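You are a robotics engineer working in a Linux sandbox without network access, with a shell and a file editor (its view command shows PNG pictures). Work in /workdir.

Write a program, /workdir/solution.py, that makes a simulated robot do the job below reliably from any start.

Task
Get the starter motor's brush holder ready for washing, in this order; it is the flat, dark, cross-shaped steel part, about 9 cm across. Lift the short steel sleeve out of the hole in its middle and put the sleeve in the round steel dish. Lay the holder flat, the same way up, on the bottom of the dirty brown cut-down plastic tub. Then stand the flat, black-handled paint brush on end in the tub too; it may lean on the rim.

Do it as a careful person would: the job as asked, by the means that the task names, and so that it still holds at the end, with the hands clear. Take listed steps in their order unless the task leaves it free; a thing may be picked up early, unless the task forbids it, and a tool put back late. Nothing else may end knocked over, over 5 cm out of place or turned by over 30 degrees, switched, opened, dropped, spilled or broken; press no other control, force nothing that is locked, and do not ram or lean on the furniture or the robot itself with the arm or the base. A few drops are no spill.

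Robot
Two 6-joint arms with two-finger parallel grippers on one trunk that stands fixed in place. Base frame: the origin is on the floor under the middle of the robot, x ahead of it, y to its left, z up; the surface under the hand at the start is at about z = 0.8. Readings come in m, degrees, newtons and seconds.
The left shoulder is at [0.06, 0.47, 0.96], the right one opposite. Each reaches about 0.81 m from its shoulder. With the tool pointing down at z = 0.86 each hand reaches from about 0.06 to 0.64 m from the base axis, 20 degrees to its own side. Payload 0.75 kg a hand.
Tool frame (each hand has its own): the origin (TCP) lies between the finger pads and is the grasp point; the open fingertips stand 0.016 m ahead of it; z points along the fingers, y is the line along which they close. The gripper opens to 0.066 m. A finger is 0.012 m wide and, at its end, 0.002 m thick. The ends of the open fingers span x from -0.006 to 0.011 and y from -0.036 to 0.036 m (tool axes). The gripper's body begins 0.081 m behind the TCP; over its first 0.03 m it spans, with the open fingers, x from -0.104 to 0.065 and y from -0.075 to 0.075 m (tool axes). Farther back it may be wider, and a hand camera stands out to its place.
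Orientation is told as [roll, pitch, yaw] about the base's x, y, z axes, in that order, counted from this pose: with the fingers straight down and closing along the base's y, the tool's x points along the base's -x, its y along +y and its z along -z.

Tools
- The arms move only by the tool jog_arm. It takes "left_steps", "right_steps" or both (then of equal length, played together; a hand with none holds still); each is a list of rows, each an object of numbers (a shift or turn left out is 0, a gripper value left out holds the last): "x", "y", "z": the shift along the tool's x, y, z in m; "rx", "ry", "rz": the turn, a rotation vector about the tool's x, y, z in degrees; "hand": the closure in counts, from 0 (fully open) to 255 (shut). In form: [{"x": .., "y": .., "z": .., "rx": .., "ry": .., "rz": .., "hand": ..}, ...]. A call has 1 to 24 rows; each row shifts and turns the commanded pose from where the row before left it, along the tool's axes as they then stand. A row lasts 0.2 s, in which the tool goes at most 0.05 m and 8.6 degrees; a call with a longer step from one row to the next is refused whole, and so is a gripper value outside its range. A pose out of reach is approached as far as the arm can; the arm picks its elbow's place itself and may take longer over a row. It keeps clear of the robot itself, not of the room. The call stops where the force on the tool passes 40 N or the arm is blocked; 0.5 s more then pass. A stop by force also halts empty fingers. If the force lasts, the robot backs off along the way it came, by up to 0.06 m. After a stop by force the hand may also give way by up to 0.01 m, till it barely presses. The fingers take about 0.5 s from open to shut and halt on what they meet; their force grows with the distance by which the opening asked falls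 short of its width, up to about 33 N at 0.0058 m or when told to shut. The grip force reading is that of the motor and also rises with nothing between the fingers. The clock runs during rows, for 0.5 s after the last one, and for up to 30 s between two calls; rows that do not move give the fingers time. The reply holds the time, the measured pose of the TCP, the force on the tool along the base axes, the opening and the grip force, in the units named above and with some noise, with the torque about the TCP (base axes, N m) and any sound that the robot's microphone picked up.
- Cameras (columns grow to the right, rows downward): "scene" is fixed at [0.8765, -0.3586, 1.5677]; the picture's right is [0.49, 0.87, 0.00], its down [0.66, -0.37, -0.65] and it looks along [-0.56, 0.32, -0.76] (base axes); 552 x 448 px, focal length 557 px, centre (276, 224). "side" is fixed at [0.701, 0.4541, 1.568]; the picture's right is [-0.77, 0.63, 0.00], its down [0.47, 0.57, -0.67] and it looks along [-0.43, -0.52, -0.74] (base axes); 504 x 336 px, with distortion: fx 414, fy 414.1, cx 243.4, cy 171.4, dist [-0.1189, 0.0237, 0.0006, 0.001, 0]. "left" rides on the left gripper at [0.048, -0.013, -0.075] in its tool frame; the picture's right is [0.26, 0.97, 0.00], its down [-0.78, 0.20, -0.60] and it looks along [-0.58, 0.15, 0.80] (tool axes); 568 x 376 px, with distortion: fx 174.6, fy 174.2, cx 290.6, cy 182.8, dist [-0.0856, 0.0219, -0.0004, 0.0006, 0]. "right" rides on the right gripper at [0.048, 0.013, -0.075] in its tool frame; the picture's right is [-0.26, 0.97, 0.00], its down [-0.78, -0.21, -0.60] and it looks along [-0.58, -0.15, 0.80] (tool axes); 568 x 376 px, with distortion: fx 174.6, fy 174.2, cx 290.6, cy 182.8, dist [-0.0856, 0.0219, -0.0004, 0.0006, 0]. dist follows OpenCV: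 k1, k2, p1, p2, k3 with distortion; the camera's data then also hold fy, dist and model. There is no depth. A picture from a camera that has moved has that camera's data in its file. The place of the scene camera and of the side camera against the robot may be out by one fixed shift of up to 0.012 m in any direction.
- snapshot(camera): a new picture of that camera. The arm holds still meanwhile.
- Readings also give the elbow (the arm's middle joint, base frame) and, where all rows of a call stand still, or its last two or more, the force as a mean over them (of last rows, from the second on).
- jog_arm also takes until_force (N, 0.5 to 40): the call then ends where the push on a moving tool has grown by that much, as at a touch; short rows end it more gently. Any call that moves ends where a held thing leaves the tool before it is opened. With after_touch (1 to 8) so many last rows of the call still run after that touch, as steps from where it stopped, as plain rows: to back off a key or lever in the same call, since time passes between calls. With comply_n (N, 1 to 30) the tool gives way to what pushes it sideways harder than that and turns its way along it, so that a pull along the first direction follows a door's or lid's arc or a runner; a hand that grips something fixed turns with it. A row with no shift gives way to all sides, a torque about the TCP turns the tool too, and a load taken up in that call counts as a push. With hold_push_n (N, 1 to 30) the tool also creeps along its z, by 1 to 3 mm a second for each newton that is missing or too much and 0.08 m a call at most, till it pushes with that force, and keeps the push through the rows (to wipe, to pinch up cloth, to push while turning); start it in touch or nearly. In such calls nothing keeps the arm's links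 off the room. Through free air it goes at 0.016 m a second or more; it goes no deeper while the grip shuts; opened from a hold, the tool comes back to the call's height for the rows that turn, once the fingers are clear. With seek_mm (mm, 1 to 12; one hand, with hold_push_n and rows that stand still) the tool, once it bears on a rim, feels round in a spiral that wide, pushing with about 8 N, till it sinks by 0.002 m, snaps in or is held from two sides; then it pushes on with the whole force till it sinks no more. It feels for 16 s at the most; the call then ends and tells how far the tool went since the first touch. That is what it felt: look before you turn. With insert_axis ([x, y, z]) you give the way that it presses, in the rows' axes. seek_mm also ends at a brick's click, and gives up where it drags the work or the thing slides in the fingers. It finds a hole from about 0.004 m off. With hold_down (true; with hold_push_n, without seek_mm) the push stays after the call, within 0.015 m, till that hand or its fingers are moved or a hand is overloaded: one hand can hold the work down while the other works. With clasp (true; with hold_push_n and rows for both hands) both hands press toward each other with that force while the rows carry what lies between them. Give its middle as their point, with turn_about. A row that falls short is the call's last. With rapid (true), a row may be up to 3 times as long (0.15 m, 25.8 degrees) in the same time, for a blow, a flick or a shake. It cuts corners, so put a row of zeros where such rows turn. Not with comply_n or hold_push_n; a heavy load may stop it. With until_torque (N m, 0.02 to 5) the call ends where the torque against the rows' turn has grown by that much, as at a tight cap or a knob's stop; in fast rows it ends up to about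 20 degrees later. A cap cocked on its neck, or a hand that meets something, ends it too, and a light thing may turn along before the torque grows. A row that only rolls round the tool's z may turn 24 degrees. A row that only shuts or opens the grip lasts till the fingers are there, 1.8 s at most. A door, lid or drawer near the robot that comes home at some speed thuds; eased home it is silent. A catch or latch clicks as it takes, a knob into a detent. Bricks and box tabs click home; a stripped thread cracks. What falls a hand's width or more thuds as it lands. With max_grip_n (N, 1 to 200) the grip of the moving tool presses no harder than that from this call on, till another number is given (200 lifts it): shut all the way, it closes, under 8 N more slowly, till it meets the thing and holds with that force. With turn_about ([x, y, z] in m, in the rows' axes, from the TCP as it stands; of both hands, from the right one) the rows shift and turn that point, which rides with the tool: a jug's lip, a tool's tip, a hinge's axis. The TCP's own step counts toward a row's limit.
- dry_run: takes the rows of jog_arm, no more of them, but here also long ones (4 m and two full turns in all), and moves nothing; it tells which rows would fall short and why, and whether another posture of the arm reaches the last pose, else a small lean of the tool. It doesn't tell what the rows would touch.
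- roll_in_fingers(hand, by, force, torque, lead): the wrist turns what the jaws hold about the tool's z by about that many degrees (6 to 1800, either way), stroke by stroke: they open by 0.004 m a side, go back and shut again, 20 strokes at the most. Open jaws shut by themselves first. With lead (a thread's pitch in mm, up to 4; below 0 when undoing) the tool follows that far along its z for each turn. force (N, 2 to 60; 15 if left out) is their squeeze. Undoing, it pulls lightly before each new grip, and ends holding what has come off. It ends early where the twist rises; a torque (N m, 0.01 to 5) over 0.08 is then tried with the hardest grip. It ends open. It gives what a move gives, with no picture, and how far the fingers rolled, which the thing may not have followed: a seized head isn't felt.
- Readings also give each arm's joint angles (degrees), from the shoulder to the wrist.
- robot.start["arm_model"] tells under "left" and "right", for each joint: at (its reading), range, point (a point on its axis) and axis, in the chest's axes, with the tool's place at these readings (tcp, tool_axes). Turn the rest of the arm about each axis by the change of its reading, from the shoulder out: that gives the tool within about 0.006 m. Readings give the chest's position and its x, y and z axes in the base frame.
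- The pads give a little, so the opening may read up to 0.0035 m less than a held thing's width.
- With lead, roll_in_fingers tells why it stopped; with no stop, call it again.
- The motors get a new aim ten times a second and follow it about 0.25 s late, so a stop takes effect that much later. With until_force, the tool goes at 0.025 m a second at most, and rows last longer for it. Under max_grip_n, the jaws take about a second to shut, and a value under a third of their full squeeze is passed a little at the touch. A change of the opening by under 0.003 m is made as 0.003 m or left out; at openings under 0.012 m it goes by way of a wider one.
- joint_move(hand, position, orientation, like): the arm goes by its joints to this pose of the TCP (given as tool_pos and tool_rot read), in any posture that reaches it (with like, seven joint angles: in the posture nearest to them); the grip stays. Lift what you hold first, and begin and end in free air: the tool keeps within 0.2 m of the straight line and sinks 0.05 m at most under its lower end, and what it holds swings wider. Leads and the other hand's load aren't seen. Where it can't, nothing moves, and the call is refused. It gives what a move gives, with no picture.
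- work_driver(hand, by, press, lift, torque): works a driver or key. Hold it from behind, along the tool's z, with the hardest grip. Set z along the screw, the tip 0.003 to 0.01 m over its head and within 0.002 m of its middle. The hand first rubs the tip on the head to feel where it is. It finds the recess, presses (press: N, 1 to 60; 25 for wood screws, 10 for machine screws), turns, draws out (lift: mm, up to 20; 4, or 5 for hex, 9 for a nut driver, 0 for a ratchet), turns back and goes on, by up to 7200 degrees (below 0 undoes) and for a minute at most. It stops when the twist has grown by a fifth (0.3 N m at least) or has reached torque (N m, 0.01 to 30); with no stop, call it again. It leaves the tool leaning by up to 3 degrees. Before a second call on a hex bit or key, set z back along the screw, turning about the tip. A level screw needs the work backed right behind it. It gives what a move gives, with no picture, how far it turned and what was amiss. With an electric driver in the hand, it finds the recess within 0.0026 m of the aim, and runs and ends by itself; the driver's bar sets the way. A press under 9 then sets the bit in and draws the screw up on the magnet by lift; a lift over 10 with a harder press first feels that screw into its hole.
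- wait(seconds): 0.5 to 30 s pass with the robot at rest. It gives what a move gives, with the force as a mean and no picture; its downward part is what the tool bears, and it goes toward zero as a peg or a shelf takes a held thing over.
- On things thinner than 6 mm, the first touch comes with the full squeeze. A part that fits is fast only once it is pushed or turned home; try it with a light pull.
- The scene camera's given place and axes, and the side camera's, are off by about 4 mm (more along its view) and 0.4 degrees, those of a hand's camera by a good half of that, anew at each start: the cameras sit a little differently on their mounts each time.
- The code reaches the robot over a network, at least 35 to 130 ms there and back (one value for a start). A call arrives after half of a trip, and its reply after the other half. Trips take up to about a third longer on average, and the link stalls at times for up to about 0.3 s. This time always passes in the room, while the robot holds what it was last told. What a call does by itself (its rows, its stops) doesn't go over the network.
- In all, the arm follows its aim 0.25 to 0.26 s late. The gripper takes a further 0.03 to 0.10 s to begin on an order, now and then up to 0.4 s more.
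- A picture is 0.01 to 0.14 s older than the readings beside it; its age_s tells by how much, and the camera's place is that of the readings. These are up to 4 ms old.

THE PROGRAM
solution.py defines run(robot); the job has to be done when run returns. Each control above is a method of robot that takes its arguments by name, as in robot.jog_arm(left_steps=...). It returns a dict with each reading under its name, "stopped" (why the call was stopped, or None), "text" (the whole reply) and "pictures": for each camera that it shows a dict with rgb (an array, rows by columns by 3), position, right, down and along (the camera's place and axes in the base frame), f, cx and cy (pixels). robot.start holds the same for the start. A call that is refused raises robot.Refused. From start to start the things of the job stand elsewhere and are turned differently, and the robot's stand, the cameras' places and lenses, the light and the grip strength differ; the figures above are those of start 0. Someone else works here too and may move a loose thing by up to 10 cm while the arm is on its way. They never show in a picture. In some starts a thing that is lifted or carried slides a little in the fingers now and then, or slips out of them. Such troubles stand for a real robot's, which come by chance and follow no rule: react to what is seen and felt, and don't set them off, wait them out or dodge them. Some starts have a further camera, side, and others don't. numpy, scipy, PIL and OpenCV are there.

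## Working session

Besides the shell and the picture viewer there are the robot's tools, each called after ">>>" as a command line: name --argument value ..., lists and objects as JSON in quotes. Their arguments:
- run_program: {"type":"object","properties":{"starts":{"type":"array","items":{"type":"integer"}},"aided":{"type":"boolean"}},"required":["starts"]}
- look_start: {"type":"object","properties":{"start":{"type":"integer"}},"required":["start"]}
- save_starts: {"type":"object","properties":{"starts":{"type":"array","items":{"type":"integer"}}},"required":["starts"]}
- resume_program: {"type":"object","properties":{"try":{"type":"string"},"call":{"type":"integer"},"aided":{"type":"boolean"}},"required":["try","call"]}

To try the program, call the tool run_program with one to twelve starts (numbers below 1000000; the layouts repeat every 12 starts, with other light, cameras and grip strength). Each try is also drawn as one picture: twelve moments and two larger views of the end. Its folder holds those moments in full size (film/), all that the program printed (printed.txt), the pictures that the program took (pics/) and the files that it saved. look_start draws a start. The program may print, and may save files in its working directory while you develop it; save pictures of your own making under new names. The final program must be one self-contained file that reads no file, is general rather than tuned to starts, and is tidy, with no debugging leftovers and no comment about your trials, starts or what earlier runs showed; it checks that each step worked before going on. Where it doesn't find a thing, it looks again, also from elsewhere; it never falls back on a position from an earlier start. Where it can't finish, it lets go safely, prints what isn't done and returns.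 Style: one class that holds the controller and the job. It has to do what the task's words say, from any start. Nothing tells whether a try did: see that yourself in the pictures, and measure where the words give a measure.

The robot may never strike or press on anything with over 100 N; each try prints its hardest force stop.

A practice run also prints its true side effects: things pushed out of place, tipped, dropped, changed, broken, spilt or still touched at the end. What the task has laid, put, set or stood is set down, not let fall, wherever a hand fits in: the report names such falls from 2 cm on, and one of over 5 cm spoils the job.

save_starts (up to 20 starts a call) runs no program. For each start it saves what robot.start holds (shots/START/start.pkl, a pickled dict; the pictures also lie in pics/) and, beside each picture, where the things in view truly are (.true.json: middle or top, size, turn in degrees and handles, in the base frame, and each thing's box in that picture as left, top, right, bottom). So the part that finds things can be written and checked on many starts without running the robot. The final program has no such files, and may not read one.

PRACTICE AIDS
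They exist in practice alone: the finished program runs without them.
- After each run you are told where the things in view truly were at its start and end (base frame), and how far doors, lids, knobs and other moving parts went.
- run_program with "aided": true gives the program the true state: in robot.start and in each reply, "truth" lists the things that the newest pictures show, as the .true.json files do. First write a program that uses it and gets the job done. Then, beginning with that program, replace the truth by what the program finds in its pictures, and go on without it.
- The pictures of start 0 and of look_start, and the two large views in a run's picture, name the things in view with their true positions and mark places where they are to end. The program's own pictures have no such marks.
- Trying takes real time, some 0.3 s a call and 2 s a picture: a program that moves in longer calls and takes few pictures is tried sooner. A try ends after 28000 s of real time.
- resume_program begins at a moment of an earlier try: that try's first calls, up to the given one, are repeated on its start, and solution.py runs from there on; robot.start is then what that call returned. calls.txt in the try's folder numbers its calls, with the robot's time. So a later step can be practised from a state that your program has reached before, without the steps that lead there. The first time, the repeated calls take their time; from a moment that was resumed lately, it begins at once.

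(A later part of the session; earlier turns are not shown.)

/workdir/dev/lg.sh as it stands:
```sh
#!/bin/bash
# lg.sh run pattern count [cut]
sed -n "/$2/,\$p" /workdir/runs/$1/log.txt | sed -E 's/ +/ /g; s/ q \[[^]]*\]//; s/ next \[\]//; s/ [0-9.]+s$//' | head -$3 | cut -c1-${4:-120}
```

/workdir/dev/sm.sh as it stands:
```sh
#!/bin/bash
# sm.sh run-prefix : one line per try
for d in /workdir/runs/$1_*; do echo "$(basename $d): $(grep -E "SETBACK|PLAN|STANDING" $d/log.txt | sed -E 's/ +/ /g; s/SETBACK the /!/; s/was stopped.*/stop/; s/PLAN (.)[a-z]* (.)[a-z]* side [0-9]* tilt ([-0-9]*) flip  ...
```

>>> run_program --starts '[60,61,62,63,64,65,66,67,68,69,70,71]' --aided true

```text
start 60: the program ran to its end; ended at 152 s after 78 calls; force stops 0; side effects: none; picture: runs/016_start60/film.png
truly, at the start (base frame, m): keeper sleeve middle [0.41, -0.05, 0.809], turned -90.0 degrees; dish top [0.421, 0.183, 0.814], turned -64.0 degrees; brush holder middle [0.41, -0.05, 0.806], turned -90.0 degrees; wash tub top [0.55, -0.03, 0.804], turned -90.0 degrees; paint brush middle [0.438, -0.294, 0.806], turned -6.0 degrees; cut-down tub middle [0.55, -0.03, 0.837], turned -90.0 degrees; steel parts dish middle [0.421, 0.183, 0.821], turned -64.0 degrees
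truly, at the end (base frame, m): keeper sleeve middle [0.423, 0.182, 0.823], turned -79.0 degrees; dish top [0.421, 0.183, 0.814], turned -64.0 degrees; brush holder middle [0.555, -0.026, 0.81], turned -60.0 degrees; wash tub top [0.545, -0.036, 0.804], turned -85.0 degrees; paint brush middle [0.529, -0.084, 0.9], turned 69.0 degrees; cut-down tub middle [0.545, -0.036, 0.837], turned -85.0 degrees; steel parts dish middle [0.421, 0.183, 0.821], turned -64.0 degrees
truly, parts that move: centre plate turns from 0 (shut) to 360 (open) degrees: 0 at the start, 0 to 0 on the way, 0 at the end; shift fork turns from 0 (shut) to 22 (open) degrees: -0 at the start, -0 to -0 on the way, -0 at the end; drive pinion slides from 0 (shut) to 15 (open) mm: -0 at the start, -0 to -0 on the way, -0 at the end; spring coil slides from 0 (shut) to 5 (open) mm: 0 at the start, 0 to 0 on the way, 0 at the end; spray trigger turns from 0 (shut) to 16 (open) degrees: -0 at the start, -0 to -0 on the way, -0 at the end
Setback: the holder has been moved.

start 61: the program ran to its end; ended at 160 s after 75 calls; force stops 0; side effects: none; picture: runs/016_start61/film.png
truly, at the start (base frame, m): keeper sleeve middle [0.41, -0.1, 0.809], turned -90.0 degrees; dish top [0.46, 0.146, 0.814], turned -27.0 degrees; brush holder middle [0.41, -0.1, 0.806], turned -90.0 degrees; wash tub top [0.532, -0.088, 0.804], turned -91.0 degrees; paint brush middle [0.525, -0.329, 0.806], turned 136.0 degrees; cut-down tub middle [0.532, -0.088, 0.837], turned -91.0 degrees; steel parts dish middle [0.46, 0.146, 0.821], turned -27.0 degrees; scrap of emery cloth middle [0.662, -0.265, 0.806], its own corners [[0.646, -0.222, 0.805], [0.642, -0.307, 0.807], [0.679, -0.308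, 0.806], [0.682, -0.224, 0.807]], 94% lying open
truly, at the end (base frame, m): keeper sleeve middle [0.46, 0.146, 0.823], turned -80.0 degrees; dish top [0.46, 0.146, 0.814], turned -27.0 degrees; brush holder middle [0.529, -0.088, 0.81], turned -64.0 degrees; wash tub top [0.521, -0.096, 0.804], turned -86.0 degrees; paint brush middle [0.503, -0.143, 0.901], turned 71.0 degrees; cut-down tub middle [0.521, -0.096, 0.837], turned -86.0 degrees; steel parts dish middle [0.46, 0.146, 0.821], turned -27.0 degrees; tester switch middle [0.668, 0.432, 0.824], turned to -17.9 degrees (shut -18.0, open 18.0)
truly, parts that move: centre plate turns from 0 (shut) to 360 (open) degrees: 0 at the start, 0 to 0 on the way, 0 at the end; shift fork turns from 0 (shut) to 22 (open) degrees: -0 at the start, -0 to -0 on the way, -0 at the end; drive pinion slides from 0 (shut) to 15 (open) mm: -0 at the start, -0 to -0 on the way, -0 at the end; tester switch turns from -18 (shut) to 18 (open) degrees: -17.9 at the start, -17.9 to -17.9 on the way, -17.9 at the end; spring coil slides from 0 (shut) to 5 (open) mm: 0 at the start, 0 to 0 on the way, 0 at the end

start 62: the program ran to its end; ended at 193 s after 98 calls; force stops 2, the hardest at 40 N; side effects: none; picture: runs/016_start62/film.png
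truly, at the start (base frame, m): keeper sleeve middle [0.36, -0.1, 0.809], turned -90.0 degrees; dish top [0.332, 0.104, 0.814], turned -26.0 degrees; brush holder middle [0.36, -0.1, 0.806], turned -90.0 degrees; wash tub top [0.5, -0.08, 0.804], turned -90.0 degrees; paint brush middle [0.349, -0.359, 0.806], turned 153.0 degrees; cut-down tub middle [0.5, -0.08, 0.837], turned -90.0 degrees; steel parts dish middle [0.332, 0.104, 0.821], turned -26.0 degrees; scrap of emery cloth middle [0.612, -0.265, 0.806], its own corners [[0.596, -0.222, 0.805], [0.592, -0.307, 0.807], [0.629, -0.308, 0.806], [0.632, -0.224, 0.807]], 94% lying open; taped carton middle [0.655, -0.037, 0.818], turned -89.0 degrees
truly, at the end (base frame, m): keeper sleeve middle [0.336, 0.107, 0.823], turned -31.0 degrees; dish top [0.332, 0.104, 0.814], turned -26.0 degrees; brush holder middle [0.505, -0.077, 0.81], turned -113.0 degrees; wash tub top [0.494, -0.085, 0.804], turned -89.0 degrees; paint brush middle [0.446, -0.102, 0.9], turned 21.0 degrees; cut-down tub middle [0.494, -0.085, 0.837], turned -89.0 degrees; steel parts dish middle [0.332, 0.104, 0.821], turned -26.0 degrees; tester switch middle [0.618, 0.432, 0.824], turned to -17.9 degrees (shut -18.0, open 18.0); carbon brush middle [0.628, -0.358, 0.811], turned -80.0 degrees; scrap of emery cloth middle [0.612, -0.265, 0.806], its own corners [[0.596, -0.222, 0.805], [0.592, -0.307, 0.807], [0.629, -0.308, 0.806], [0.632, -0.224, 0.807]], 94% lying open; carbon brush middle [0.64, -0.322, 0.811], turned 10.0 degrees
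truly, parts that move: tester switch turns from -18 (shut) to 18 (open) degrees: -17.9 at the start, -17.9 to -17.9 on the way, -17.9 at the end; centre plate turns from 0 (shut) to 360 (open) degrees: 0 at the start, 0 to 0 on the way, 0 at the end; shift fork turns from 0 (shut) to 22 (open) degrees: -0 at the start, -0 to -0 on the way, -0 at the end; drive pinion slides from 0 (shut) to 15 (open) mm: -0 at the start, -0 to -0 on the way, -0 at the end; spring coil slides from 0 (shut) to 5 (open) mm: 0 at the start, 0 to 0 on the way, 0 at the end; spray trigger turns from 0 (shut) to 16 (open) degrees: -0 at the start, -0 to -0 on the way, -0 at the end
Setback: the right arm was stopped: stopped in row 4 (right hand): the force on the tool passed its limit at 40 N (the readings are from after the stop); the commanded pose is now the measured one.
Setback: the right arm was stopped: stopped in row 5 (right hand): the force on the tool passed its limit at 40 N (the readings are from after the stop); the commanded pose is now the measured one.
Setback: the right arm was stopped: stopped in row 9 (right hand): the held thing left the tool; the commanded pose is now the measured one.
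Setback: the holder slipped out of the fingers.
Setback: the holder has been moved.

start 63: the program ran to its end; ended at 148 s after 75 calls; force stops 0; side effects: none; picture: runs/016_start63/film.png
truly, at the start (base frame, m): keeper sleeve middle [0.36, -0.05, 0.809], turned -90.0 degrees; dish top [0.436, 0.213, 0.814], turned 16.0 degrees; brush holder middle [0.36, -0.05, 0.806], turned -90.0 degrees; wash tub top [0.5, -0.03, 0.804], turned -90.0 degrees; paint brush middle [0.313, -0.278, 0.806], turned -156.0 degrees; cut-down tub middle [0.5, -0.03, 0.837], turned -90.0 degrees; steel parts dish middle [0.436, 0.213, 0.821], turned 16.0 degrees
truly, at the end (base frame, m): keeper sleeve middle [0.437, 0.212, 0.823], turned -58.0 degrees; dish top [0.436, 0.213, 0.814], turned 16.0 degrees; brush holder middle [0.513, -0.028, 0.81], turned -56.0 degrees; wash tub top [0.5, -0.032, 0.804], turned -92.0 degrees; paint brush middle [0.472, -0.028, 0.903], turned -92.0 degrees; cut-down tub middle [0.5, -0.032, 0.837], turned -92.0 degrees; steel parts dish middle [0.436, 0.213, 0.821], turned 16.0 degrees; tester switch middle [0.618, 0.482, 0.824], turned to -17.9 degrees (shut -18.0, open 18.0); carbon brush middle [0.628, -0.308, 0.811], turned -80.0 degrees; scrap of emery cloth middle [0.612, -0.215, 0.806], its own corners [[0.596, -0.172, 0.805], [0.592, -0.257, 0.807], [0.629, -0.258, 0.806], [0.632, -0.174, 0.807]], 94% lying open; carbon brush middle [0.64, -0.272, 0.811], turned 10.0 degrees
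truly, parts that move: centre plate turns from 0 (shut) to 360 (open) degrees: 0 at the start, 0 to 0 on the way, 0 at the end; shift fork turns from 0 (shut) to 22 (open) degrees: -0 at the start, -0 to -0 on the way, -0 at the end; drive pinion slides from 0 (shut) to 15 (open) mm: -0 at the start, -0 to -0 on the way, -0 at the end; tester switch turns from -18 (shut) to 18 (open) degrees: -17.9 at the start, -17.9 to -17.9 on the way, -17.9 at the end; spring coil slides from 0 (shut) to 5 (open) mm: 0 at the start, 0 to 0 on the way, 0 at the end; spray trigger turns from 0 (shut) to 16 (open) degrees: -0 at the start, -0 to -0 on the way, -0 at the end

start 64: the program ran to its end; ended at 161 s after 74 calls; force stops 0; side effects: none; picture: runs/016_start64/film.png
truly, at the start (base frame, m): keeper sleeve middle [0.41, 0.0, 0.809], turned -90.0 degrees; dish top [0.383, 0.245, 0.814], turned 50.0 degrees; brush holder middle [0.41, 0.0, 0.806], turned -90.0 degrees; wash tub top [0.55, 0.02, 0.804], turned -90.0 degrees; paint brush middle [0.496, -0.145, 0.806], turned -24.0 degrees; cut-down tub middle [0.55, 0.02, 0.837], turned -90.0 degrees; steel parts dish middle [0.383, 0.245, 0.821], turned 50.0 degrees
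truly, at the end (base frame, m): keeper sleeve middle [0.389, 0.244, 0.823], turned -58.0 degrees; dish top [0.383, 0.245, 0.814], turned 50.0 degrees; brush holder middle [0.555, 0.008, 0.81], turned -119.0 degrees; wash tub top [0.544, 0.015, 0.804], turned -89.0 degrees; paint brush middle [0.496, -0.001, 0.901], turned 17.0 degrees; cut-down tub middle [0.544, 0.015, 0.837], turned -89.0 degrees; steel parts dish middle [0.383, 0.245, 0.821], turned 50.0 degrees
truly, parts that move: centre plate turns from 0 (shut) to 360 (open) degrees: 0 at the start, 0 to 0 on the way, 0 at the end; shift fork turns from 0 (shut) to 22 (open) degrees: -0 at the start, -0 to -0 on the way, -0 at the end; drive pinion slides from 0 (shut) to 15 (open) mm: -0 at the start, -0 to -0 on the way, -0 at the end; tester switch turns from -18 (shut) to 18 (open) degrees: -17.9 at the start, -17.9 to -17.9 on the way, -17.9 at the end; spring coil slides from 0 (shut) to 5 (open) mm: 0 at the start, 0 to 0 on the way, 0 at the end; spray trigger turns from 0 (shut) to 16 (open) degrees: -0 at the start, -0 to -0 on the way, -0 at the end

start 65: the program ran to its end; ended at 163 s after 76 calls; force stops 0; side effects: none; picture: runs/016_start65/film.png
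truly, at the start (base frame, m): keeper sleeve middle [0.36, -0.1, 0.809], turned -90.0 degrees; dish top [0.352, 0.123, 0.814], turned -78.0 degrees; brush holder middle [0.36, -0.1, 0.806], turned -90.0 degrees; wash tub top [0.5, -0.08, 0.804], turned -90.0 degrees; paint brush middle [0.441, -0.352, 0.806], turned 62.0 degrees; cut-down tub middle [0.5, -0.08, 0.837], turned -90.0 degrees; steel parts dish middle [0.352, 0.123, 0.821], turned -78.0 degrees; scrap of emery cloth middle [0.612, -0.265, 0.806], its own corners [[0.596, -0.222, 0.805], [0.592, -0.307, 0.807], [0.629, -0.308, 0.806], [0.632, -0.224, 0.807]], 94% lying open; starter armature middle [0.691, -0.16, 0.834], turned -131.0 degrees; carbon brush middle [0.64, -0.322, 0.811], turned 10.0 degrees; carbon brush middle [0.628, -0.358, 0.811], turned -80.0 degrees; solenoid plunger middle [0.671, -0.255, 0.813], turned -80.0 degrees; shift fork middle [0.717, -0.139, 0.868], turned to -0.0 degrees (shut 0.0, open 22.0); centre plate middle [0.707, -0.141, 0.839], turned to 0.0 degrees (shut 0.0, open 360.0); taped carton middle [0.655, -0.037, 0.818], turned -89.0 degrees; rubber ring middle [0.722, -0.233, 0.806], turned -90.0 degrees
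truly, at the end (base frame, m): keeper sleeve middle [0.354, 0.12, 0.823], turned -79.0 degrees; dish top [0.352, 0.123, 0.814], turned -78.0 degrees; brush holder middle [0.51, -0.076, 0.81], turned -82.0 degrees; wash tub top [0.499, -0.078, 0.804], turned -90.0 degrees; paint brush middle [0.443, -0.084, 0.911], turned 16.0 degrees; cut-down tub middle [0.499, -0.078, 0.837], turned -90.0 degrees; steel parts dish middle [0.352, 0.123, 0.821], turned -78.0 degrees; carbon brush middle [0.628, -0.358, 0.811], turned -80.0 degrees; scrap of emery cloth middle [0.612, -0.265, 0.806], its own corners [[0.596, -0.222, 0.805], [0.592, -0.307, 0.807], [0.629, -0.308, 0.806], [0.632, -0.224, 0.807]], 94% lying open; carbon brush middle [0.64, -0.322, 0.811], turned 10.0 degrees
truly, parts that move: shift fork turns from 0 (shut) to 22 (open) degrees: -0 at the start, -0 to -0 on the way, -0 at the end; centre plate turns from 0 (shut) to 360 (open) degrees: 0 at the start, 0 to 0 on the way, 0 at the end; drive pinion slides from 0 (shut) to 15 (open) mm: -0 at the start, -0 to -0 on the way, -0 at the end; spring coil slides from 0 (shut) to 5 (open) mm: 0 at the start, 0 to 0 on the way, 0 at the end; tester switch turns from -18 (shut) to 18 (open) degrees: -17.9 at the start, -17.9 to -17.9 on the way, -17.9 at the end; spray trigger turns from 0 (shut) to 16 (open) degrees: -0 at the start, -0 to -0 on the way, -0 at the end

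start 66: the program ran to its end; ended at 258 s after 127 calls; force stops 0; side effects: none; picture: runs/016_start66/film.png
truly, at the start (base frame, m): keeper sleeve middle [0.36, -0.05, 0.809], turned -90.0 degrees; dish top [0.34, 0.155, 0.814], turned 54.0 degrees; brush holder middle [0.36, -0.05, 0.806], turned -90.0 degrees; wash tub top [0.5, -0.03, 0.804], turned -90.0 degrees; paint brush middle [0.361, -0.272, 0.806], turned 32.0 degrees; cut-down tub middle [0.5, -0.03, 0.837], turned -90.0 degrees; steel parts dish middle [0.34, 0.155, 0.821], turned 54.0 degrees; scrap of emery cloth middle [0.612, -0.215, 0.806], its own corners [[0.596, -0.172, 0.805], [0.592, -0.257, 0.807], [0.629, -0.258, 0.806], [0.632, -0.174, 0.807]], 94% lying open
truly, at the end (base frame, m): keeper sleeve middle [0.34, 0.152, 0.823], turned -82.0 degrees; dish top [0.34, 0.155, 0.814], turned 54.0 degrees; brush holder middle [0.499, -0.029, 0.81], turned -59.0 degrees; paint brush middle [0.475, -0.083, 0.902], turned 63.0 degrees; cut-down tub middle [0.492, -0.037, 0.837], turned -87.0 degrees; steel parts dish middle [0.34, 0.155, 0.821], turned 54.0 degrees; tester switch middle [0.618, 0.482, 0.824], turned to -17.9 degrees (shut -18.0, open 18.0); carbon brush middle [0.628, -0.308, 0.811], turned -80.0 degrees; scrap of emery cloth middle [0.612, -0.215, 0.806], its own corners [[0.596, -0.172, 0.805], [0.592, -0.257, 0.807], [0.629, -0.258, 0.806], [0.632, -0.174, 0.807]], 94% lying open; carbon brush middle [0.64, -0.272, 0.811], turned 10.0 degrees
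truly, parts that move: centre plate turns from 0 (shut) to 360 (open) degrees: 0 at the start, 0 to 0 on the way, 0 at the end; shift fork turns from 0 (shut) to 22 (open) degrees: -0 at the start, -0 to -0 on the way, -0 at the end; drive pinion slides from 0 (shut) to 15 (open) mm: -0 at the start, -0 to -0 on the way, -0 at the end; tester switch turns from -18 (shut) to 18 (open) degrees: -17.9 at the start, -17.9 to -17.9 on the way, -17.9 at the end; spring coil slides from 0 (shut) to 5 (open) mm: 0 at the start, 0 to 0 on the way, 0 at the end; spray trigger turns from 0 (shut) to 16 (open) degrees: -0 at the start, -0 to -0 on the way, -0 at the end
Setback: the holder is not where it was.
Setback: the right arm was stopped: stopped in row 7 (right hand): the held thing left the tool; the commanded pose is now the measured one.
Setback: the holder slipped out of the fingers.
Setback: the brush has to be taken in another grasp.

start 67: the program ran to its end; ended at 149 s after 74 calls; force stops 0; side effects: none; picture: runs/016_start67/film.png
truly, at the start (base frame, m): keeper sleeve middle [0.36, -0.1, 0.809], turned -90.0 degrees; dish top [0.393, 0.114, 0.814], turned 24.0 degrees; brush holder middle [0.36, -0.1, 0.806], turned -90.0 degrees; paint brush middle [0.372, -0.276, 0.806], turned -81.0 degrees; cut-down tub middle [0.5, -0.08, 0.837], turned -90.0 degrees; steel parts dish middle [0.393, 0.114, 0.821], turned 24.0 degrees; scrap of emery cloth middle [0.612, -0.265, 0.806], its own corners [[0.596, -0.222, 0.805], [0.592, -0.307, 0.807], [0.629, -0.308, 0.806], [0.632, -0.224, 0.807]], 94% lying open; taped carton middle [0.655, -0.037, 0.818], turned -89.0 degrees
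truly, at the end (base frame, m): keeper sleeve middle [0.395, 0.114, 0.823], turned -72.0 degrees; dish top [0.393, 0.114, 0.814], turned 24.0 degrees; brush holder middle [0.509, -0.069, 0.81], turned -69.0 degrees; paint brush middle [0.484, -0.123, 0.901], turned 84.0 degrees; cut-down tub middle [0.5, -0.08, 0.837], turned -88.0 degrees; steel parts dish middle [0.393, 0.114, 0.821], turned 24.0 degrees; tester switch middle [0.618, 0.432, 0.824], turned to -17.9 degrees (shut -18.0, open 18.0); carbon brush middle [0.628, -0.358, 0.811], turned -80.0 degrees; scrap of emery cloth middle [0.612, -0.265, 0.806], its own corners [[0.596, -0.222, 0.805], [0.592, -0.307, 0.807], [0.629, -0.308, 0.806], [0.632, -0.224, 0.807]], 94% lying open; carbon brush middle [0.64, -0.322, 0.811], turned 10.0 degrees
truly, parts that move: centre plate turns from 0 (shut) to 360 (open) degrees: 0 at the start, 0 to 0 on the way, 0 at the end; shift fork turns from 0 (shut) to 22 (open) degrees: -0 at the start, -0 to -0 on the way, -0 at the end; drive pinion slides from 0 (shut) to 15 (open) mm: -0 at the start, -0 to -0 on the way, -0 at the end; tester switch turns from -18 (shut) to 18 (open) degrees: -17.9 at the start, -17.9 to -17.9 on the way, -17.9 at the end; spring coil slides from 0 (shut) to 5 (open) mm: 0 at the start, 0 to 0 on the way, 0 at the end; spray trigger turns from 0 (shut) to 16 (open) degrees: -0 at the start, -0 to -0 on the way, -0 at the end

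start 68: the program ran to its end; ended at 316 s after 151 calls; force stops 0; side effects: none; picture: runs/016_start68/film.png
truly, at the start (base frame, m): keeper sleeve middle [0.46, 0.0, 0.809], turned -90.0 degrees; dish top [0.525, 0.21, 0.814], turned -122.0 degrees; brush holder middle [0.46, 0.0, 0.806], turned -90.0 degrees; wash tub top [0.584, -0.056, 0.804], turned -9.0 degrees; paint brush middle [0.469, -0.268, 0.806], turned -174.0 degrees; cut-down tub middle [0.584, -0.056, 0.837], turned -9.0 degrees; steel parts dish middle [0.525, 0.21, 0.821], turned -122.0 degrees
truly, at the end (base frame, m): keeper sleeve middle [0.524, 0.208, 0.823], turned -56.0 degrees; dish top [0.525, 0.21, 0.814], turned -122.0 degrees; brush holder middle [0.551, -0.041, 0.81], turned -113.0 degrees; wash tub top [0.549, -0.054, 0.804], turned 4.0 degrees; paint brush middle [0.532, -0.099, 0.902], turned 78.0 degrees; cut-down tub middle [0.549, -0.054, 0.837], turned 4.0 degrees; steel parts dish middle [0.525, 0.21, 0.821], turned -122.0 degrees
truly, parts that move: centre plate turns from 0 (shut) to 360 (open) degrees: 0 at the start, 0 to 0 on the way, 0 at the end; shift fork turns from 0 (shut) to 22 (open) degrees: -0 at the start, -0 to -0 on the way, -0 at the end; drive pinion slides from 0 (shut) to 15 (open) mm: -0 at the start, -0 to -0 on the way, -0 at the end; spring coil slides from 0 (shut) to 5 (open) mm: 0 at the start, 0 to 0 on the way, 0 at the end
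Setback: the right arm was stopped: stopped in row 9 (right hand): the held thing left the tool; the commanded pose is now the measured one.
Setback: the holder slipped out of the fingers.
Setback: the holder has been moved.
Setback: the brush was not seen in its place.
Setback: the brush has to be taken in another grasp.

start 69: the program ran to its end; ended at 264 s after 123 calls; force stops 0; side effects: none; picture: runs/016_start69/film.png
truly, at the start (base frame, m): keeper sleeve middle [0.41, -0.05, 0.809], turned -90.0 degrees; dish top [0.517, 0.22, 0.814], turned -38.0 degrees; brush holder middle [0.41, -0.05, 0.806], turned -90.0 degrees; wash tub top [0.55, -0.03, 0.804], turned -90.0 degrees; paint brush middle [0.432, -0.306, 0.806], turned -42.0 degrees; cut-down tub middle [0.55, -0.03, 0.837], turned -90.0 degrees; steel parts dish middle [0.517, 0.22, 0.821], turned -38.0 degrees; scrap of emery cloth middle [0.662, -0.215, 0.806], its own corners [[0.646, -0.172, 0.805], [0.642, -0.257, 0.807], [0.679, -0.258, 0.806], [0.682, -0.174, 0.807]], 94% lying open; carbon brush middle [0.678, -0.308, 0.811], turned -80.0 degrees; carbon brush middle [0.69, -0.272, 0.811], turned 10.0 degrees; starter armature middle [0.741, -0.11, 0.834], turned -131.0 degrees; solenoid plunger middle [0.722, -0.205, 0.813], turned -80.0 degrees
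truly, at the end (base frame, m): keeper sleeve middle [0.515, 0.219, 0.823], turned -60.0 degrees; dish top [0.517, 0.22, 0.814], turned -38.0 degrees; brush holder middle [0.523, -0.04, 0.81], turned -44.0 degrees; wash tub top [0.518, -0.053, 0.804], turned -74.0 degrees; paint brush middle [0.504, -0.094, 0.902], turned 83.0 degrees; cut-down tub middle [0.518, -0.053, 0.837], turned -74.0 degrees; steel parts dish middle [0.517, 0.22, 0.821], turned -38.0 degrees
truly, parts that move: centre plate turns from 0 (shut) to 360 (open) degrees: 0 at the start, 0 to 0 on the way, 0 at the end; shift fork turns from 0 (shut) to 22 (open) degrees: -0 at the start, -0 to -0 on the way, -0 at the end; drive pinion slides from 0 (shut) to 15 (open) mm: -0 at the start, -0 to -0 on the way, -0 at the end; tester switch turns from -18 (shut) to 18 (open) degrees: -17.9 at the start, -17.9 to -17.9 on the way, -17.9 at the end; spring coil slides from 0 (shut) to 5 (open) mm: 0 at the start, 0 to 0 on the way, 0 at the end
Setback: the brush was not seen in its place.
Setback: the brush has to be taken in another grasp.

start 70: the program ran to its end; ended at 193 s after 88 calls; force stops 0; side effects: none; picture: runs/016_start70/film.png
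truly, at the start (base frame, m): keeper sleeve middle [0.41, -0.05, 0.809], turned -90.0 degrees; dish top [0.448, 0.187, 0.814], turned 129.0 degrees; brush holder middle [0.41, -0.05, 0.806], turned -90.0 degrees; wash tub top [0.518, -0.106, 0.804], turned 1.0 degrees; paint brush middle [0.419, -0.274, 0.806], turned 32.0 degrees; cut-down tub middle [0.518, -0.106, 0.837], turned 1.0 degrees; steel parts dish middle [0.448, 0.187, 0.821], turned 129.0 degrees
truly, at the end (base frame, m): keeper sleeve middle [0.445, 0.183, 0.823], turned -61.0 degrees; dish top [0.448, 0.187, 0.814], turned 129.0 degrees; brush holder middle [0.503, -0.096, 0.81], turned -70.0 degrees; wash tub top [0.497, -0.106, 0.804], turned 3.0 degrees; paint brush middle [0.473, -0.143, 0.902], turned 71.0 degrees; cut-down tub middle [0.497, -0.106, 0.837], turned 3.0 degrees; steel parts dish middle [0.448, 0.187, 0.821], turned 129.0 degrees
truly, parts that move: centre plate turns from 0 (shut) to 360 (open) degrees: 0 at the start, 0 to 0 on the way, 0 at the end; shift fork turns from 0 (shut) to 22 (open) degrees: -0 at the start, -0 to -0 on the way, -0 at the end; drive pinion slides from 0 (shut) to 15 (open) mm: -0 at the start, -0 to -0 on the way, -0 at the end; tester switch turns from -18 (shut) to 18 (open) degrees: -17.9 at the start, -17.9 to -17.9 on the way, -17.9 at the end; spring coil slides from 0 (shut) to 5 (open) mm: 0 at the start, 0 to 0 on the way, 0 at the end
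Setback: the tub is not where it was.

start 71: the program ran to its end; ended at 198 s after 95 calls; force stops 0; side effects: none; picture: runs/016_start71/film.png
truly, at the start (base frame, m): keeper sleeve middle [0.41, 0.0, 0.809], turned -90.0 degrees; dish top [0.345, 0.269, 0.814], turned 178.0 degrees; brush holder middle [0.41, 0.0, 0.806], turned -90.0 degrees; wash tub top [0.55, 0.02, 0.804], turned -90.0 degrees; paint brush middle [0.386, -0.168, 0.806], turned -55.0 degrees; cut-down tub middle [0.55, 0.02, 0.837], turned -90.0 degrees; steel parts dish middle [0.345, 0.269, 0.821], turned 178.0 degrees
truly, at the end (base frame, m): keeper sleeve middle [0.343, 0.265, 0.823], turned -82.0 degrees; dish top [0.345, 0.269, 0.814], turned 178.0 degrees; brush holder middle [0.554, 0.004, 0.81], turned -130.0 degrees; wash tub top [0.545, 0.013, 0.804], turned -93.0 degrees; paint brush middle [0.496, 0.004, 0.902], turned 11.0 degrees; cut-down tub middle [0.545, 0.013, 0.837], turned -93.0 degrees; steel parts dish middle [0.345, 0.269, 0.821], turned 178.0 degrees
truly, parts that move: centre plate turns from 0 (shut) to 360 (open) degrees: 0 at the start, 0 to 0 on the way, 0 at the end; shift fork turns from 0 (shut) to 22 (open) degrees: -0 at the start, -0 to -0 on the way, -0 at the end; drive pinion slides from 0 (shut) to 15 (open) mm: -0 at the start, -0 to -0 on the way, -0 at the end; tester switch turns from -18 (shut) to 18 (open) degrees: -17.9 at the start, -17.9 to -17.9 on the way, -17.9 at the end; spring coil slides from 0 (shut) to 5 (open) mm: 0 at the start, 0 to 0 on the way, 0 at the end
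Setback: the left arm was stopped: stopped in row 9 (left hand): the held thing left the tool; the commanded pose is now the measured one.
Setback: the holder slipped out of the fingers.
```

```bash
cd /workdir && dev/sm.sh 016 330; for r in 62 66 68 71; do echo == $r; grep -n -B9 -A8 "held thing left" runs/016_start$r/log.txt | head -22 | sed -E 's/ +/ /g; s/ q \[[^]]*\]//' | cut -c1-150; done
```

```text
016_start60: sl28f0(0.11,0.01);hr30f1(0.01,1.40);!holder has been moved;hr30f1(0.01,1.40);br35f1(0.18,0.54);L22q1.29;
016_start61: sl36f0(0.71,0.21);hr30f1(0.01,0.03);br26f1(0.12,0.56);L14q1.30;
016_start62: sr20f0(0.01,0.08);hr26f1(0.01,0.02);!right arm stop;hr26f1(0.01,0.02);!right arm stop;hr26f1(0.01,0.02);!right arm stop;!holder slipped out of the fingers;hr26f1(0.01,0.03);!holder has been moved;hr26f1(0.01,0.03);br35f1(0.02,0.61);L13q1.45;
016_start63: sl20f0(0.02,0.00);hr30f1(0.01,0.07);br35f1(0.02,0.68);L9q1.31;
016_start64: sl20f0(0.01,0.01);hl30f1(0.03,0.82);br35f1(0.02,1.58);L19q1.45;
016_start65: sl28f0(0.07,0.01);hr26f1(0.01,0.02);br35f1(0.08,0.82);L21q1.52;
016_start66: sl20f0(0.06,0.00);hr30f1(0.01,0.14);!holder is not where it was;hr30f1(0.01,0.05);!right arm stop;!holder slipped out of the fingers;hr30f1(0.11,0.07);br17f0(0.12,inf);!brush has to be taken in another grasp;br35f1(0.17,0.50);L9q1.31;
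016_start67: sl28f0(0.04,0.01);hr30f1(0.01,0.03);br35f1(0.02,0.37);L18q1.37;
016_start68: sl28f0(0.07,0.01);hr30f1(0.41,2.40);!right arm stop;!holder slipped out of the fingers;hr30f1(0.27,1.88);!holder has been moved;hr30f1(0.01,1.88);br26f1(0.95,1.34);L56q1.49;L57q1.61;L55q1.56;L50q1.59;!brush was not seen in its place;br15f0(0.12,inf);!brush has to be taken in another grasp;br35f1(0.19,0.75);L16q1.36;
016_start69: sl28f0(0.03,0.01);hr30f1(0.01,1.07);br35f1(0.03,0.53);L55q1.77;L55q1.57;L42q1.52;L54q1.48;!brush was not seen in its place;br15f1(0.19,inf);!brush has to be taken in another grasp;br35f1(0.06,0.43);L8q1.30;
016_start70: sl28f0(0.07,0.01);hr26f1(0.01,0.03);br17f1(1.57,0.73);!tub is not where it was;L12q1.20;
016_start71: sl20f0(0.01,0.01);hl30f1(0.02,6.60);!left arm stop;!holder slipped out of the fingers;hl30f1(0.05,2.20);br35f1(0.01,2.53);L15q1.33;
== 62
76- 27 look right
77- find holder r0.03 0.85/1.00 [367.2 -94.3 803.1] yaw 0.8 slope 1.6 next [] 0.1s
78- 28 straight r t60 at [388. -93. 826.] err [-1.5 0.9 -1.5] [ 0. -0.7 0.2] F [-9.2, -11.8, 4.2] w 0.0354 
79- 29 look right
80- find holder r0.03 0.87/0.98 [366.4 -93.7 802.2] yaw 0.9 slope 1.7 next [] 0.1s
81- 30 straight r t63 at [393. -91. 807.] err [-1.2 2.5 2.7] [ 0.6 0.1 -0.1] F [-10.8, -12.9, 7.6] w 0.0354 
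82- TRUE holder [0.363, -0.093, 0.806] yaw -89.0 tilt 0 z [0.8, 0.813]
83- 32 grip 0.000 r t67 at [393. -89. 807.] err [-0.4 1.7 0. ] [0.4 0.1 0. ] F [4.6, 6.6, 0.5] w 0.0167 
84- TRUE holder [0.361, -0.095, 0.806] yaw -89.0 tilt 0 z [0.8, 0.813]
85: 33 straight r t70 at [389. -93. 830.] err [-4.7 -0.2 -4.4] [ 0.2 -0.9 0.1] F [0.3, 1.1, 1.2] w 0.0 stopped in row 9 (right hand): the held thing l
86:SETBACK the right arm was stopped: stopped in row 9 (right hand): the held thing left the tool; the commanded pose is now the measured one
87-ATTEMPT holder
88-SETBACK the holder slipped out of the fingers
89-ATTEMPT holder
90- 34 straight r t72 at [386. -95. 880.] err [-2.9 -2.9 -1.5] [-0. -0.4 -0.8] F [-1.5, -1.2, -10.0] w 0.0 
91- 35 swing r t74 at [470. -99. 909.] err [-0.4 -0.3 2.6] [ 0. 0.2 -0.8] F [-12.6, -12.9, 1.0] w 0.066 
92- 36 look right
93- find tub r0.03 0.85/0.95 [504.8 -77.6 804.7] yaw -0.3 slope 1.6 next [] 0.1s
94- find holder r0.051 0.17/0.54 [ 464.6 -124.3 820.2] yaw -31.6 slope 3.0 next [0.71, 0.69] 0.1s
== 66
98- find holder r0.03 0.87/1.00 [305.8 -88.7 802.5] yaw -9.5 slope 1.2 next [] 0.1s
99- 44 straight r t92 at [333. -94. 808.] err [-0.6 -0.7 3.9] [-0.1 0.2 0.2] F [-1.9, -0.7, 9.3] w 0.0342 
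100- 46 grip 0.000 r t96 at [333. -94. 808.] err [ 0.6 -0.4 -0.3] [ 0.2 0.1 -0.3] F [5.2, 13.3, 0.4] w 0.0168 
101- TRUE holder [0.301, -0.083, 0.829] yaw -98.0 tilt 1 z [0.822, 0.836]
102- 47 straight r t98 at [333. -96. 830.] err [-0.8 -3.4 -3.9] [-0.5 0.2 -0.6] F [-0.1, -1.3, -10.2] w 0.0168 
103- TRUE holder [0.301, -0.085, 0.844] yaw -97.0 tilt 1 z [0.837, 0.851]
104- 48 straight r t100 at [333. -97. 845.] err [ 0.3 -1.3 -2.1] [ 0.3 0. -0.4] F [2.7, 6.2, -7.7] w 0.0168 
105- TRUE holder [0.415, -0.077, 0.806] yaw -65.0 tilt 0 z [0.8, 0.813]
106- TRUE tub [0.502, -0.027, 0.837] yaw -92.0 tilt 0 z [0.8, 0.874]
107: 49 swing r t102 at [436. -50. 900.] err [-61.4 -12.2 -8.1] [-5.1 -0.9 11.2] F [-4.0, -4.6, -0.8] w 0.0 stopped in row 7 (right hand): the held th
108:SETBACK the right arm was stopped: stopped in row 7 (right hand): the held thing left the tool; the commanded pose is now the measured one
109-ATTEMPT holder
110-SETBACK the holder slipped out of the fingers
111-ATTEMPT holder
112- 50 swing r t104 at [490. -54. 909.] err [-0.7 -1.5 2. ] [ 0.2 0.3 -0.5] F [-18.5, -17.2, -4.0] w 0.0661 
113- 51 look right
114- find tub r0.03 0.89/0.98 [496.3 -32.8 801.1] yaw -0.4 slope 3.2 next [1.22, 1.02] 0.3s
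115- find holder r0.051 0.26/0.58 [454.3 -78.1 805.8] yaw -8.8 slope 3.8 next [0.69, 0.64] 0.1s
116- 52 swing r t108 at [480. -42. 908.] err [-0.2 0.4 0.9] [-0.1 -0.3 -0.2] F [-1.8, -4.9, 1.7] w 0.0661 
== 68
67- 27 look right
68- find holder r0.03 0.88/1.00 [456.1 -3.1 796.7] yaw -0.0 slope 2.3 next [] 0.1s
69- 28 straight r t59 at [481. -1. 821.] err [0.5 1.7 1.3] [0.3 0.3 0.3] F [-14.9, -20.6, 3.0] w 0.0339 
70- 29 look right
71- find holder r0.03 0.86/1.00 [457.2 -3. 797.8] yaw 0.0 slope 2.1 next [] 0.1s
72- 30 straight r t62 at [486. 0. 803.] err [0.8 3.2 4.2] [0.8 0.3 0.3] F [-7.4, -10.8, 5.0] w 0.0339 
73- TRUE holder [0.459, 0.007, 0.806] yaw -90.0 tilt 0 z [0.8, 0.813]
74- 32 grip 0.000 r t66 at [486. 1. 803.] err [0.4 0.6 0.2] [0.2 0.1 0.2] F [6.6, 9.4, 0.1] w 0.0166 
75- TRUE holder [0.46, 0.003, 0.806] yaw -91.0 tilt 0 z [0.8, 0.813]
76: 33 straight r t69 at [486. -1. 830.] err [-0.1 0.9 1.1] [ 0.1 -0.2 -0.2] F [4.5, 5.6, 1.2] w 0.0 stopped in row 9 (right hand): the held thing lef
77:SETBACK the right arm was stopped: stopped in row 9 (right hand): the held thing left the tool; the commanded pose is now the measured one
78-ATTEMPT holder
79-SETBACK the holder slipped out of the fingers
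80-ATTEMPT holder
81- 34 straight r t71 at [486. -2. 892.] err [-0.4 -0.4 5.2] [ 0.2 0.2 -0.1] F [-3.6, -4.9, -6.9] w 0.0 
82- 35 swing r t73 at [557. -63. 904.] err [ 1.4 -0.1 -0.3] [ 0.2 0. -0.3] F [19.4, 20.6, -0.1] w 0.0659 
83- 36 look right
84- find tub r0.03 0.88/1.00 [580. -58.1 797.5] yaw -0.2 slope 1.8 next [0.9] 0.1s
85- find holder r0.051 0.21/0.40 [ 568.6 -111.6 782.6] yaw -11.3 slope 0.9 next [0.61, 0.49] 0.1s
== 71
66- 26 look left
67- find holder r0.03 0.88/1.00 [409.7 2.3 801.9] yaw -88.4 slope 2.0 next [] 0.4s
68- 27 straight l t59 at [411. -21. 827.] err [ 0.3 -0.6 0.1] [ 0. -0.1 -0.2] F [-12.2, 13.5, 3.6] w 0.0339 
69- 28 look left
70- find holder r0.03 0.86/1.00 [410.2 2.9 801.6] yaw -88.5 slope 2.3 next [] 0.1s
71- TRUE holder [0.409, -0.002, 0.806] yaw -89.0 tilt 0 z [0.8, 0.813]
72- 29 straight l t62 at [413. -25. 808.] err [ 2.2 -0.3 4.3] [ 0.5 0.5 -0.3] F [-11.3, 14.7, 7.5] w 0.0339 
73- 31 grip 0.000 l t66 at [413. -26. 809.] err [ 0.2 -0.4 1.1] [0. 0.1 0.3] F [-3.2, 1.0, 1.0] w 0.0168 
74- TRUE holder [0.407, -0.006, 0.806] yaw -94.0 tilt 0 z [0.8, 0.813]
75: 32 straight l t69 at [412. -24. 833.] err [ 0.2 0.8 -0.9] [ 0.1 -0.3 0.6] F [-3.8, 4.2, -0.4] w 0.0 stopped in row 9 (left hand): the held thing l
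76:SETBACK the left arm was stopped: stopped in row 9 (left hand): the held thing left the tool; the commanded pose is now the measured one
77-ATTEMPT holder
78-SETBACK the holder slipped out of the fingers
79-ATTEMPT holder
80- 33 straight l t70 at [412. -22. 860.] err [0.2 1.2 1.8] [ 0.2 -0. 0.4] F [-2.0, 1.9, -8.4] w 0.0 
81- 34 swing l t75 at [ 279. 401. 1029.] err [-1.1 1.3 -1.2] [ 0.5 -0.6 -0.1] F [11.3, -4.4, 3.3] w 0.0 
82- 36 swing r t81 at [554. -7. 902.] err [-0. -2. -3.1] [ 0.1 -0.1 0.6] F [-22.2, -22.1, -3.3] w 0.0659 
83- 37 look right
84- find tub r0.03 0.90/0.87 [551.2 16.5 794.4] yaw -0.3 slope 1.4 next [0.9, 0.76] 0.1s
```

```bash
cd /workdir && ls runs/016_start62 runs/014_start* -d | tr '\n' ' '; ls runs/016_start62; grep -h "max_grip" runs/014_start3[67]/calls.txt runs/016_start62/calls.txt | cut -c1-220 | head -12; sed -n 30,36p runs/016_start62/calls.txt | cut -c1-300; grep -l "held thing left" runs/*/printed.txt
```

```text
runs/014_start32 runs/014_start33 runs/014_start34 runs/014_start35 runs/014_start36 runs/014_start37 runs/014_start38 runs/014_start39 runs/014_start40 runs/014_start41 runs/014_start42 runs/014_start43 runs/016_start62 calls.txt
drives.pkl
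film
film.png
log.txt
pics
printed.txt
solution.py
views.pkl
30 62.8 s jog_arm
31 64.0 s jog_arm
32 66.8 s jog_arm
33 70.0 s jog_arm
34 72.2 s jog_arm
35 74.1 s jog_arm
36 74.3 s snapshot
runs/005_start8/printed.txt
runs/006_start2/printed.txt
runs/010_start1/printed.txt
runs/010_start6/printed.txt
runs/015_start48/printed.txt
runs/015_start53/printed.txt
runs/016_start62/printed.txt
runs/016_start66/printed.txt
runs/016_start68/printed.txt
runs/016_start71/printed.txt
```

```bash
cd /workdir && dev/lg.sh 016_start62 "ATTEMPT holder" 42 170; echo; dev/lg.sh 016_start68 "PLAN brush" 42 150
```

```text
ATTEMPT holder
PLAN holder right side 0 tilt 26 flip 1 pick 0.01 place 0.02
 22 swing r t49 at [336. 101. 889.] err [-14. 200. -5.8] [ -6.8 -23.3 119.2] F [-11.7, -27.0, -4.8] w 0.0354 stopped in row 4 (right hand): the force on the tool passed i
SETBACK the right arm was stopped: stopped in row 4 (right hand): the force on the tool passed its limit at 40 N (the readings are from after the stop); the commanded pos
ATTEMPT holder
PLAN holder right side 0 tilt 26 flip 1 pick 0.01 place 0.02
 23 swing r t50 at [338. 98. 899.] err [-11.5 196.9 4.3] [ -4.5 -22.8 115.2] F [-14.0, -30.8, -5.3] w 0.0354 stopped in row 5 (right hand): the force on the tool passed i
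SETBACK the right arm was stopped: stopped in row 5 (right hand): the force on the tool passed its limit at 40 N (the readings are from after the stop); the commanded pos
ATTEMPT holder
PLAN holder right side 0 tilt 26 flip 1 pick 0.01 place 0.02
 24 swing r t55 at [346. -95. 892.] err [-4. 3.6 -2.5] [ 0.3 -0.4 0.5] F [7.6, 18.8, -1.8] w 0.0354 
 25 look right
 find holder r0.03 0.87/1.00 [368.3 -95.3 804.2] yaw 0.6 slope 0.9
 26 straight r t57 at [365. -93. 851.] err [-0.8 1.3 -2.8] [-0. -0.5 0.6] F [-8.0, -13.3, 2.5] w 0.0354 
 27 look right
 find holder r0.03 0.85/1.00 [367.2 -94.3 803.1] yaw 0.8 slope 1.6
 28 straight r t60 at [388. -93. 826.] err [-1.5 0.9 -1.5] [ 0. -0.7 0.2] F [-9.2, -11.8, 4.2] w 0.0354 
 29 look right
 find holder r0.03 0.87/0.98 [366.4 -93.7 802.2] yaw 0.9 slope 1.7
 30 straight r t63 at [393. -91. 807.] err [-1.2 2.5 2.7] [ 0.6 0.1 -0.1] F [-10.8, -12.9, 7.6] w 0.0354 
 TRUE holder [0.363, -0.093, 0.806] yaw -89.0 tilt 0 z [0.8, 0.813]
 32 grip 0.000 r t67 at [393. -89. 807.] err [-0.4 1.7 0. ] [0.4 0.1 0. ] F [4.6, 6.6, 0.5] w 0.0167 
 TRUE holder [0.361, -0.095, 0.806] yaw -89.0 tilt 0 z [0.8, 0.813]
 33 straight r t70 at [389. -93. 830.] err [-4.7 -0.2 -4.4] [ 0.2 -0.9 0.1] F [0.3, 1.1, 1.2] w 0.0 stopped in row 9 (right hand): the held thing left the tool; the comma
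SETBACK the right arm was stopped: stopped in row 9 (right hand): the held thing left the tool; the commanded pose is now the measured one
ATTEMPT holder
SETBACK the holder slipped out of the fingers
ATTEMPT holder
 34 straight r t72 at [386. -95. 880.] err [-2.9 -2.9 -1.5] [-0. -0.4 -0.8] F [-1.5, -1.2, -10.0] w 0.0 
 35 swing r t74 at [470. -99. 909.] err [-0.4 -0.3 2.6] [ 0. 0.2 -0.8] F [-12.6, -12.9, 1.0] w 0.066 
 36 look right
 find tub r0.03 0.85/0.95 [504.8 -77.6 804.7] yaw -0.3 slope 1.6
 find holder r0.051 0.17/0.54 [ 464.6 -124.3 820.2] yaw -31.6 slope 3.0 next [0.71, 0.69]
 37 swing r t77 at [ 491. -106. 911.] err [-1.3 -1.1 -0.7] [-0.2 -0.4 -0.2] F [-13.4, -11.1, -1.6] w 0.066 
 38 look right
 find tub r0.03 0.88/0.95 [503.7 -81.6 801.1] yaw -0.3 slope 0.9 next [1.11, 1.0]
 find holder r0.051 0.19/0.52 [ 474.4 -117.1 813.8] yaw -35.7 slope 3.1 next [0.69, 0.59]
 39 swing r t80 at [473. -75. 907.] err [ 1.1 -1.1 2.2] [ 0.3 0.4 -0.3] F [-12.4, -22.1, -1.9] w 0.066 
 40 look right
 find tub r0.03 0.83/0.95 [505.4 -77.5 807.7] yaw -0.3 slope 1.3 next [1.12, 0.87]
 find holder r0.051 0.17/0.53 [ 480.2 -126.7 810.5] yaw -22.9 slope 2.6 next [0.66, 0.6]
 PLACED holder False

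PLAN brush right side 0 tilt 26 flip 1 pick 0.95 place 1.34
 73 swing r t140 at [ 478. -269. 930.] err [ 1. -0.3 -0.2] [0. 0. 0.2] F [-11.5, -3.8, -2.1] w 0.0397 
 74 look right
 find brush r0.03 0.78/0.88 [ 466.4 -264.2 796.8] yaw -172.8 slope 0.0
 75 straight r t142 at [ 486. -263. 858.] err [ 0.1 -0.8 0.8] [-0.2 -0.3 -0.1] F [-5.7, -2.5, 4.1] w 0.0397 
 76 look right
 find brush r0.03 0.81/0.99 [ 467.9 -267.4 795.6] yaw -173.0 slope 0.2
 77 straight r t145 at [ 506. -262. 821.] err [-1.7 0.4 -0.4] [-0. 0.4 -0.2] F [-29.5, -10.6, 0.9] w 0.0397 
 78 look right
 find brush r0.03 0.77/0.90 [ 468.4 -269.6 797.9] yaw -172.9 slope 0.1
 79 straight r t147 at [ 506. -263. 806.] err [-2. 1.2 1.8] [ 0.1 0.7 -0.6] F [23.0, 9.8, 13.3] w 0.0394 
 81 grip 0.000 r t152 at [ 507. -263. 807.] err [0.6 0.3 1.6] [-0.1 -0.1 -0.1] F [6.6, 2.1, -0.6] w 0.0134 
 TRUE brush [0.47, -0.267, 0.833] yaw -173.0 tilt 1 z [0.826, 0.84]
 82 straight r t154 at [ 507. -263. 834.] err [-0.5 1.1 -0.3] [ 0.1 0.3 -0. ] F [5.1, 3.0, -7.5] w 0.0134 
 TRUE brush [0.47, -0.267, 0.844] yaw -174.0 tilt 1 z [0.837, 0.851]
 83 straight r t156 at [ 508. -264. 845.] err [ 0.2 -0. -1. ] [0.1 0.2 0.1] F [-2.7, -0.8, -8.3] w 0.0134 
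 TRUE brush [0.615, -0.177, 0.983] yaw -127.0 tilt 68 z [0.889, 1.078]
 84 swing r t159 at [ 627. -168. 1021.] err [ 1.2 -0.4 -5.8] [-0.4 0.6 0.9] F [30.7, 10.6, 5.4] w 0.0134 
 85 look right
 find tub r0.03 0.83/0.96 [585.2 -57.2 812.1] yaw -0.3 slope 1.0
 NOTE foot r 148.5 z 78.3 az -86 lean -21.4 | centre err [ 3.3 3.9 -9.1] lean err 0.6
 TRUE brush [0.588, -0.054, 1.008] yaw -120.0 tilt 72 z [0.912, 1.103]
 86 straight r t163 at [ 596. -46. 1046.] err [ 0.9 -1.5 -3. ] [-0.3 0.7 0.1] F [-3.3, -3.8, 1.3] w 0.0134 
 TRUE brush [0.584, -0.051, 0.94] yaw -119.0 tilt 72 z [0.844, 1.036]
 87 straight r t166 at [594. -45. 978.] err [-1.6 -1. -0.9] [-0.4 0.4 -0.3] F [5.2, 2.4, 6.0] w 0.0134 
 88 look right
 find tub r0.03 0.69/0.96 [587. -54.7 804.2] yaw -0.3 slope 1.5
 NOTE foot r 27.8 z 37.3 az -124 lean -17.2 | centre err [-0. -0.2 -4.6] lean err 0.8
 TRUE brush [0.564, -0.083, 0.927] yaw -138.0 tilt 87 z [0.828, 1.026]
 89 straight r t170 at [572. -87. 970.] err [-1. 1.2 0.3] [-0.1 0.2 0.1] F [20.0, 10.7, -2.8] w 0.0134 
 NOTE foot r 47.0 z 24.3 az -122 lean -5.2 | centre err [ 1.7 -3.2 -0.6] lean err -2.2
 TRUE brush [0.564, -0.081, 0.906] yaw -143.0 tilt 87 z [0.807, 1.005]
 90 straight r t173 at [571. -85. 949.] err [-1.1 1.1 0.9] [-0.4 0.1 0.2] F [2.5, -0.3, 4.8] w 0.0134 
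 NOTE foot r 45.9 z 2.9 az -123 lean -5.1 | centre err [ 1.9 -4.2 -1. ] lean err -2.1
 TRUE holder [0.572, -0.028, 0.813] yaw -110.0 tilt 3 z [0.805, 0.821]
 TRUE brush [0.548, -0.092, 0.906] yaw 69.0 tilt 106 z [0.808, 1.003]
 TRUE tub [0.571, -0.043, 0.839] yaw 8.0 tilt 3 z [0.799, 0.88]
 91 straight r t176 at [ 553. -111. 948.] err [-3.2 3. 1.8] [-1.1 -0.4 0.2] F [-0.8, 0.2, 5.1] w 0.0134 
 NOTE foot r 30.7 z 5.9 az -131 lean 14.4 | centre err [-8.4 4.1 -0.7] lean err -1.6
 TRUE brush [0.548, -0.092, 0.901] yaw 71.0 tilt 105 z [0.804, 0.999]
 92 straight r t178 at [ 555. -110. 944.] err [-2. 3.3 4.5] [-0.6 -0.5 0.4] F [1.9, -0.7, 6.6] w 0.0134 
 NOTE foot r 29.3 z 1.7 az -130 lean 14.5 | centre err [-7.2 4.5 0.1] lean err -0.5
```

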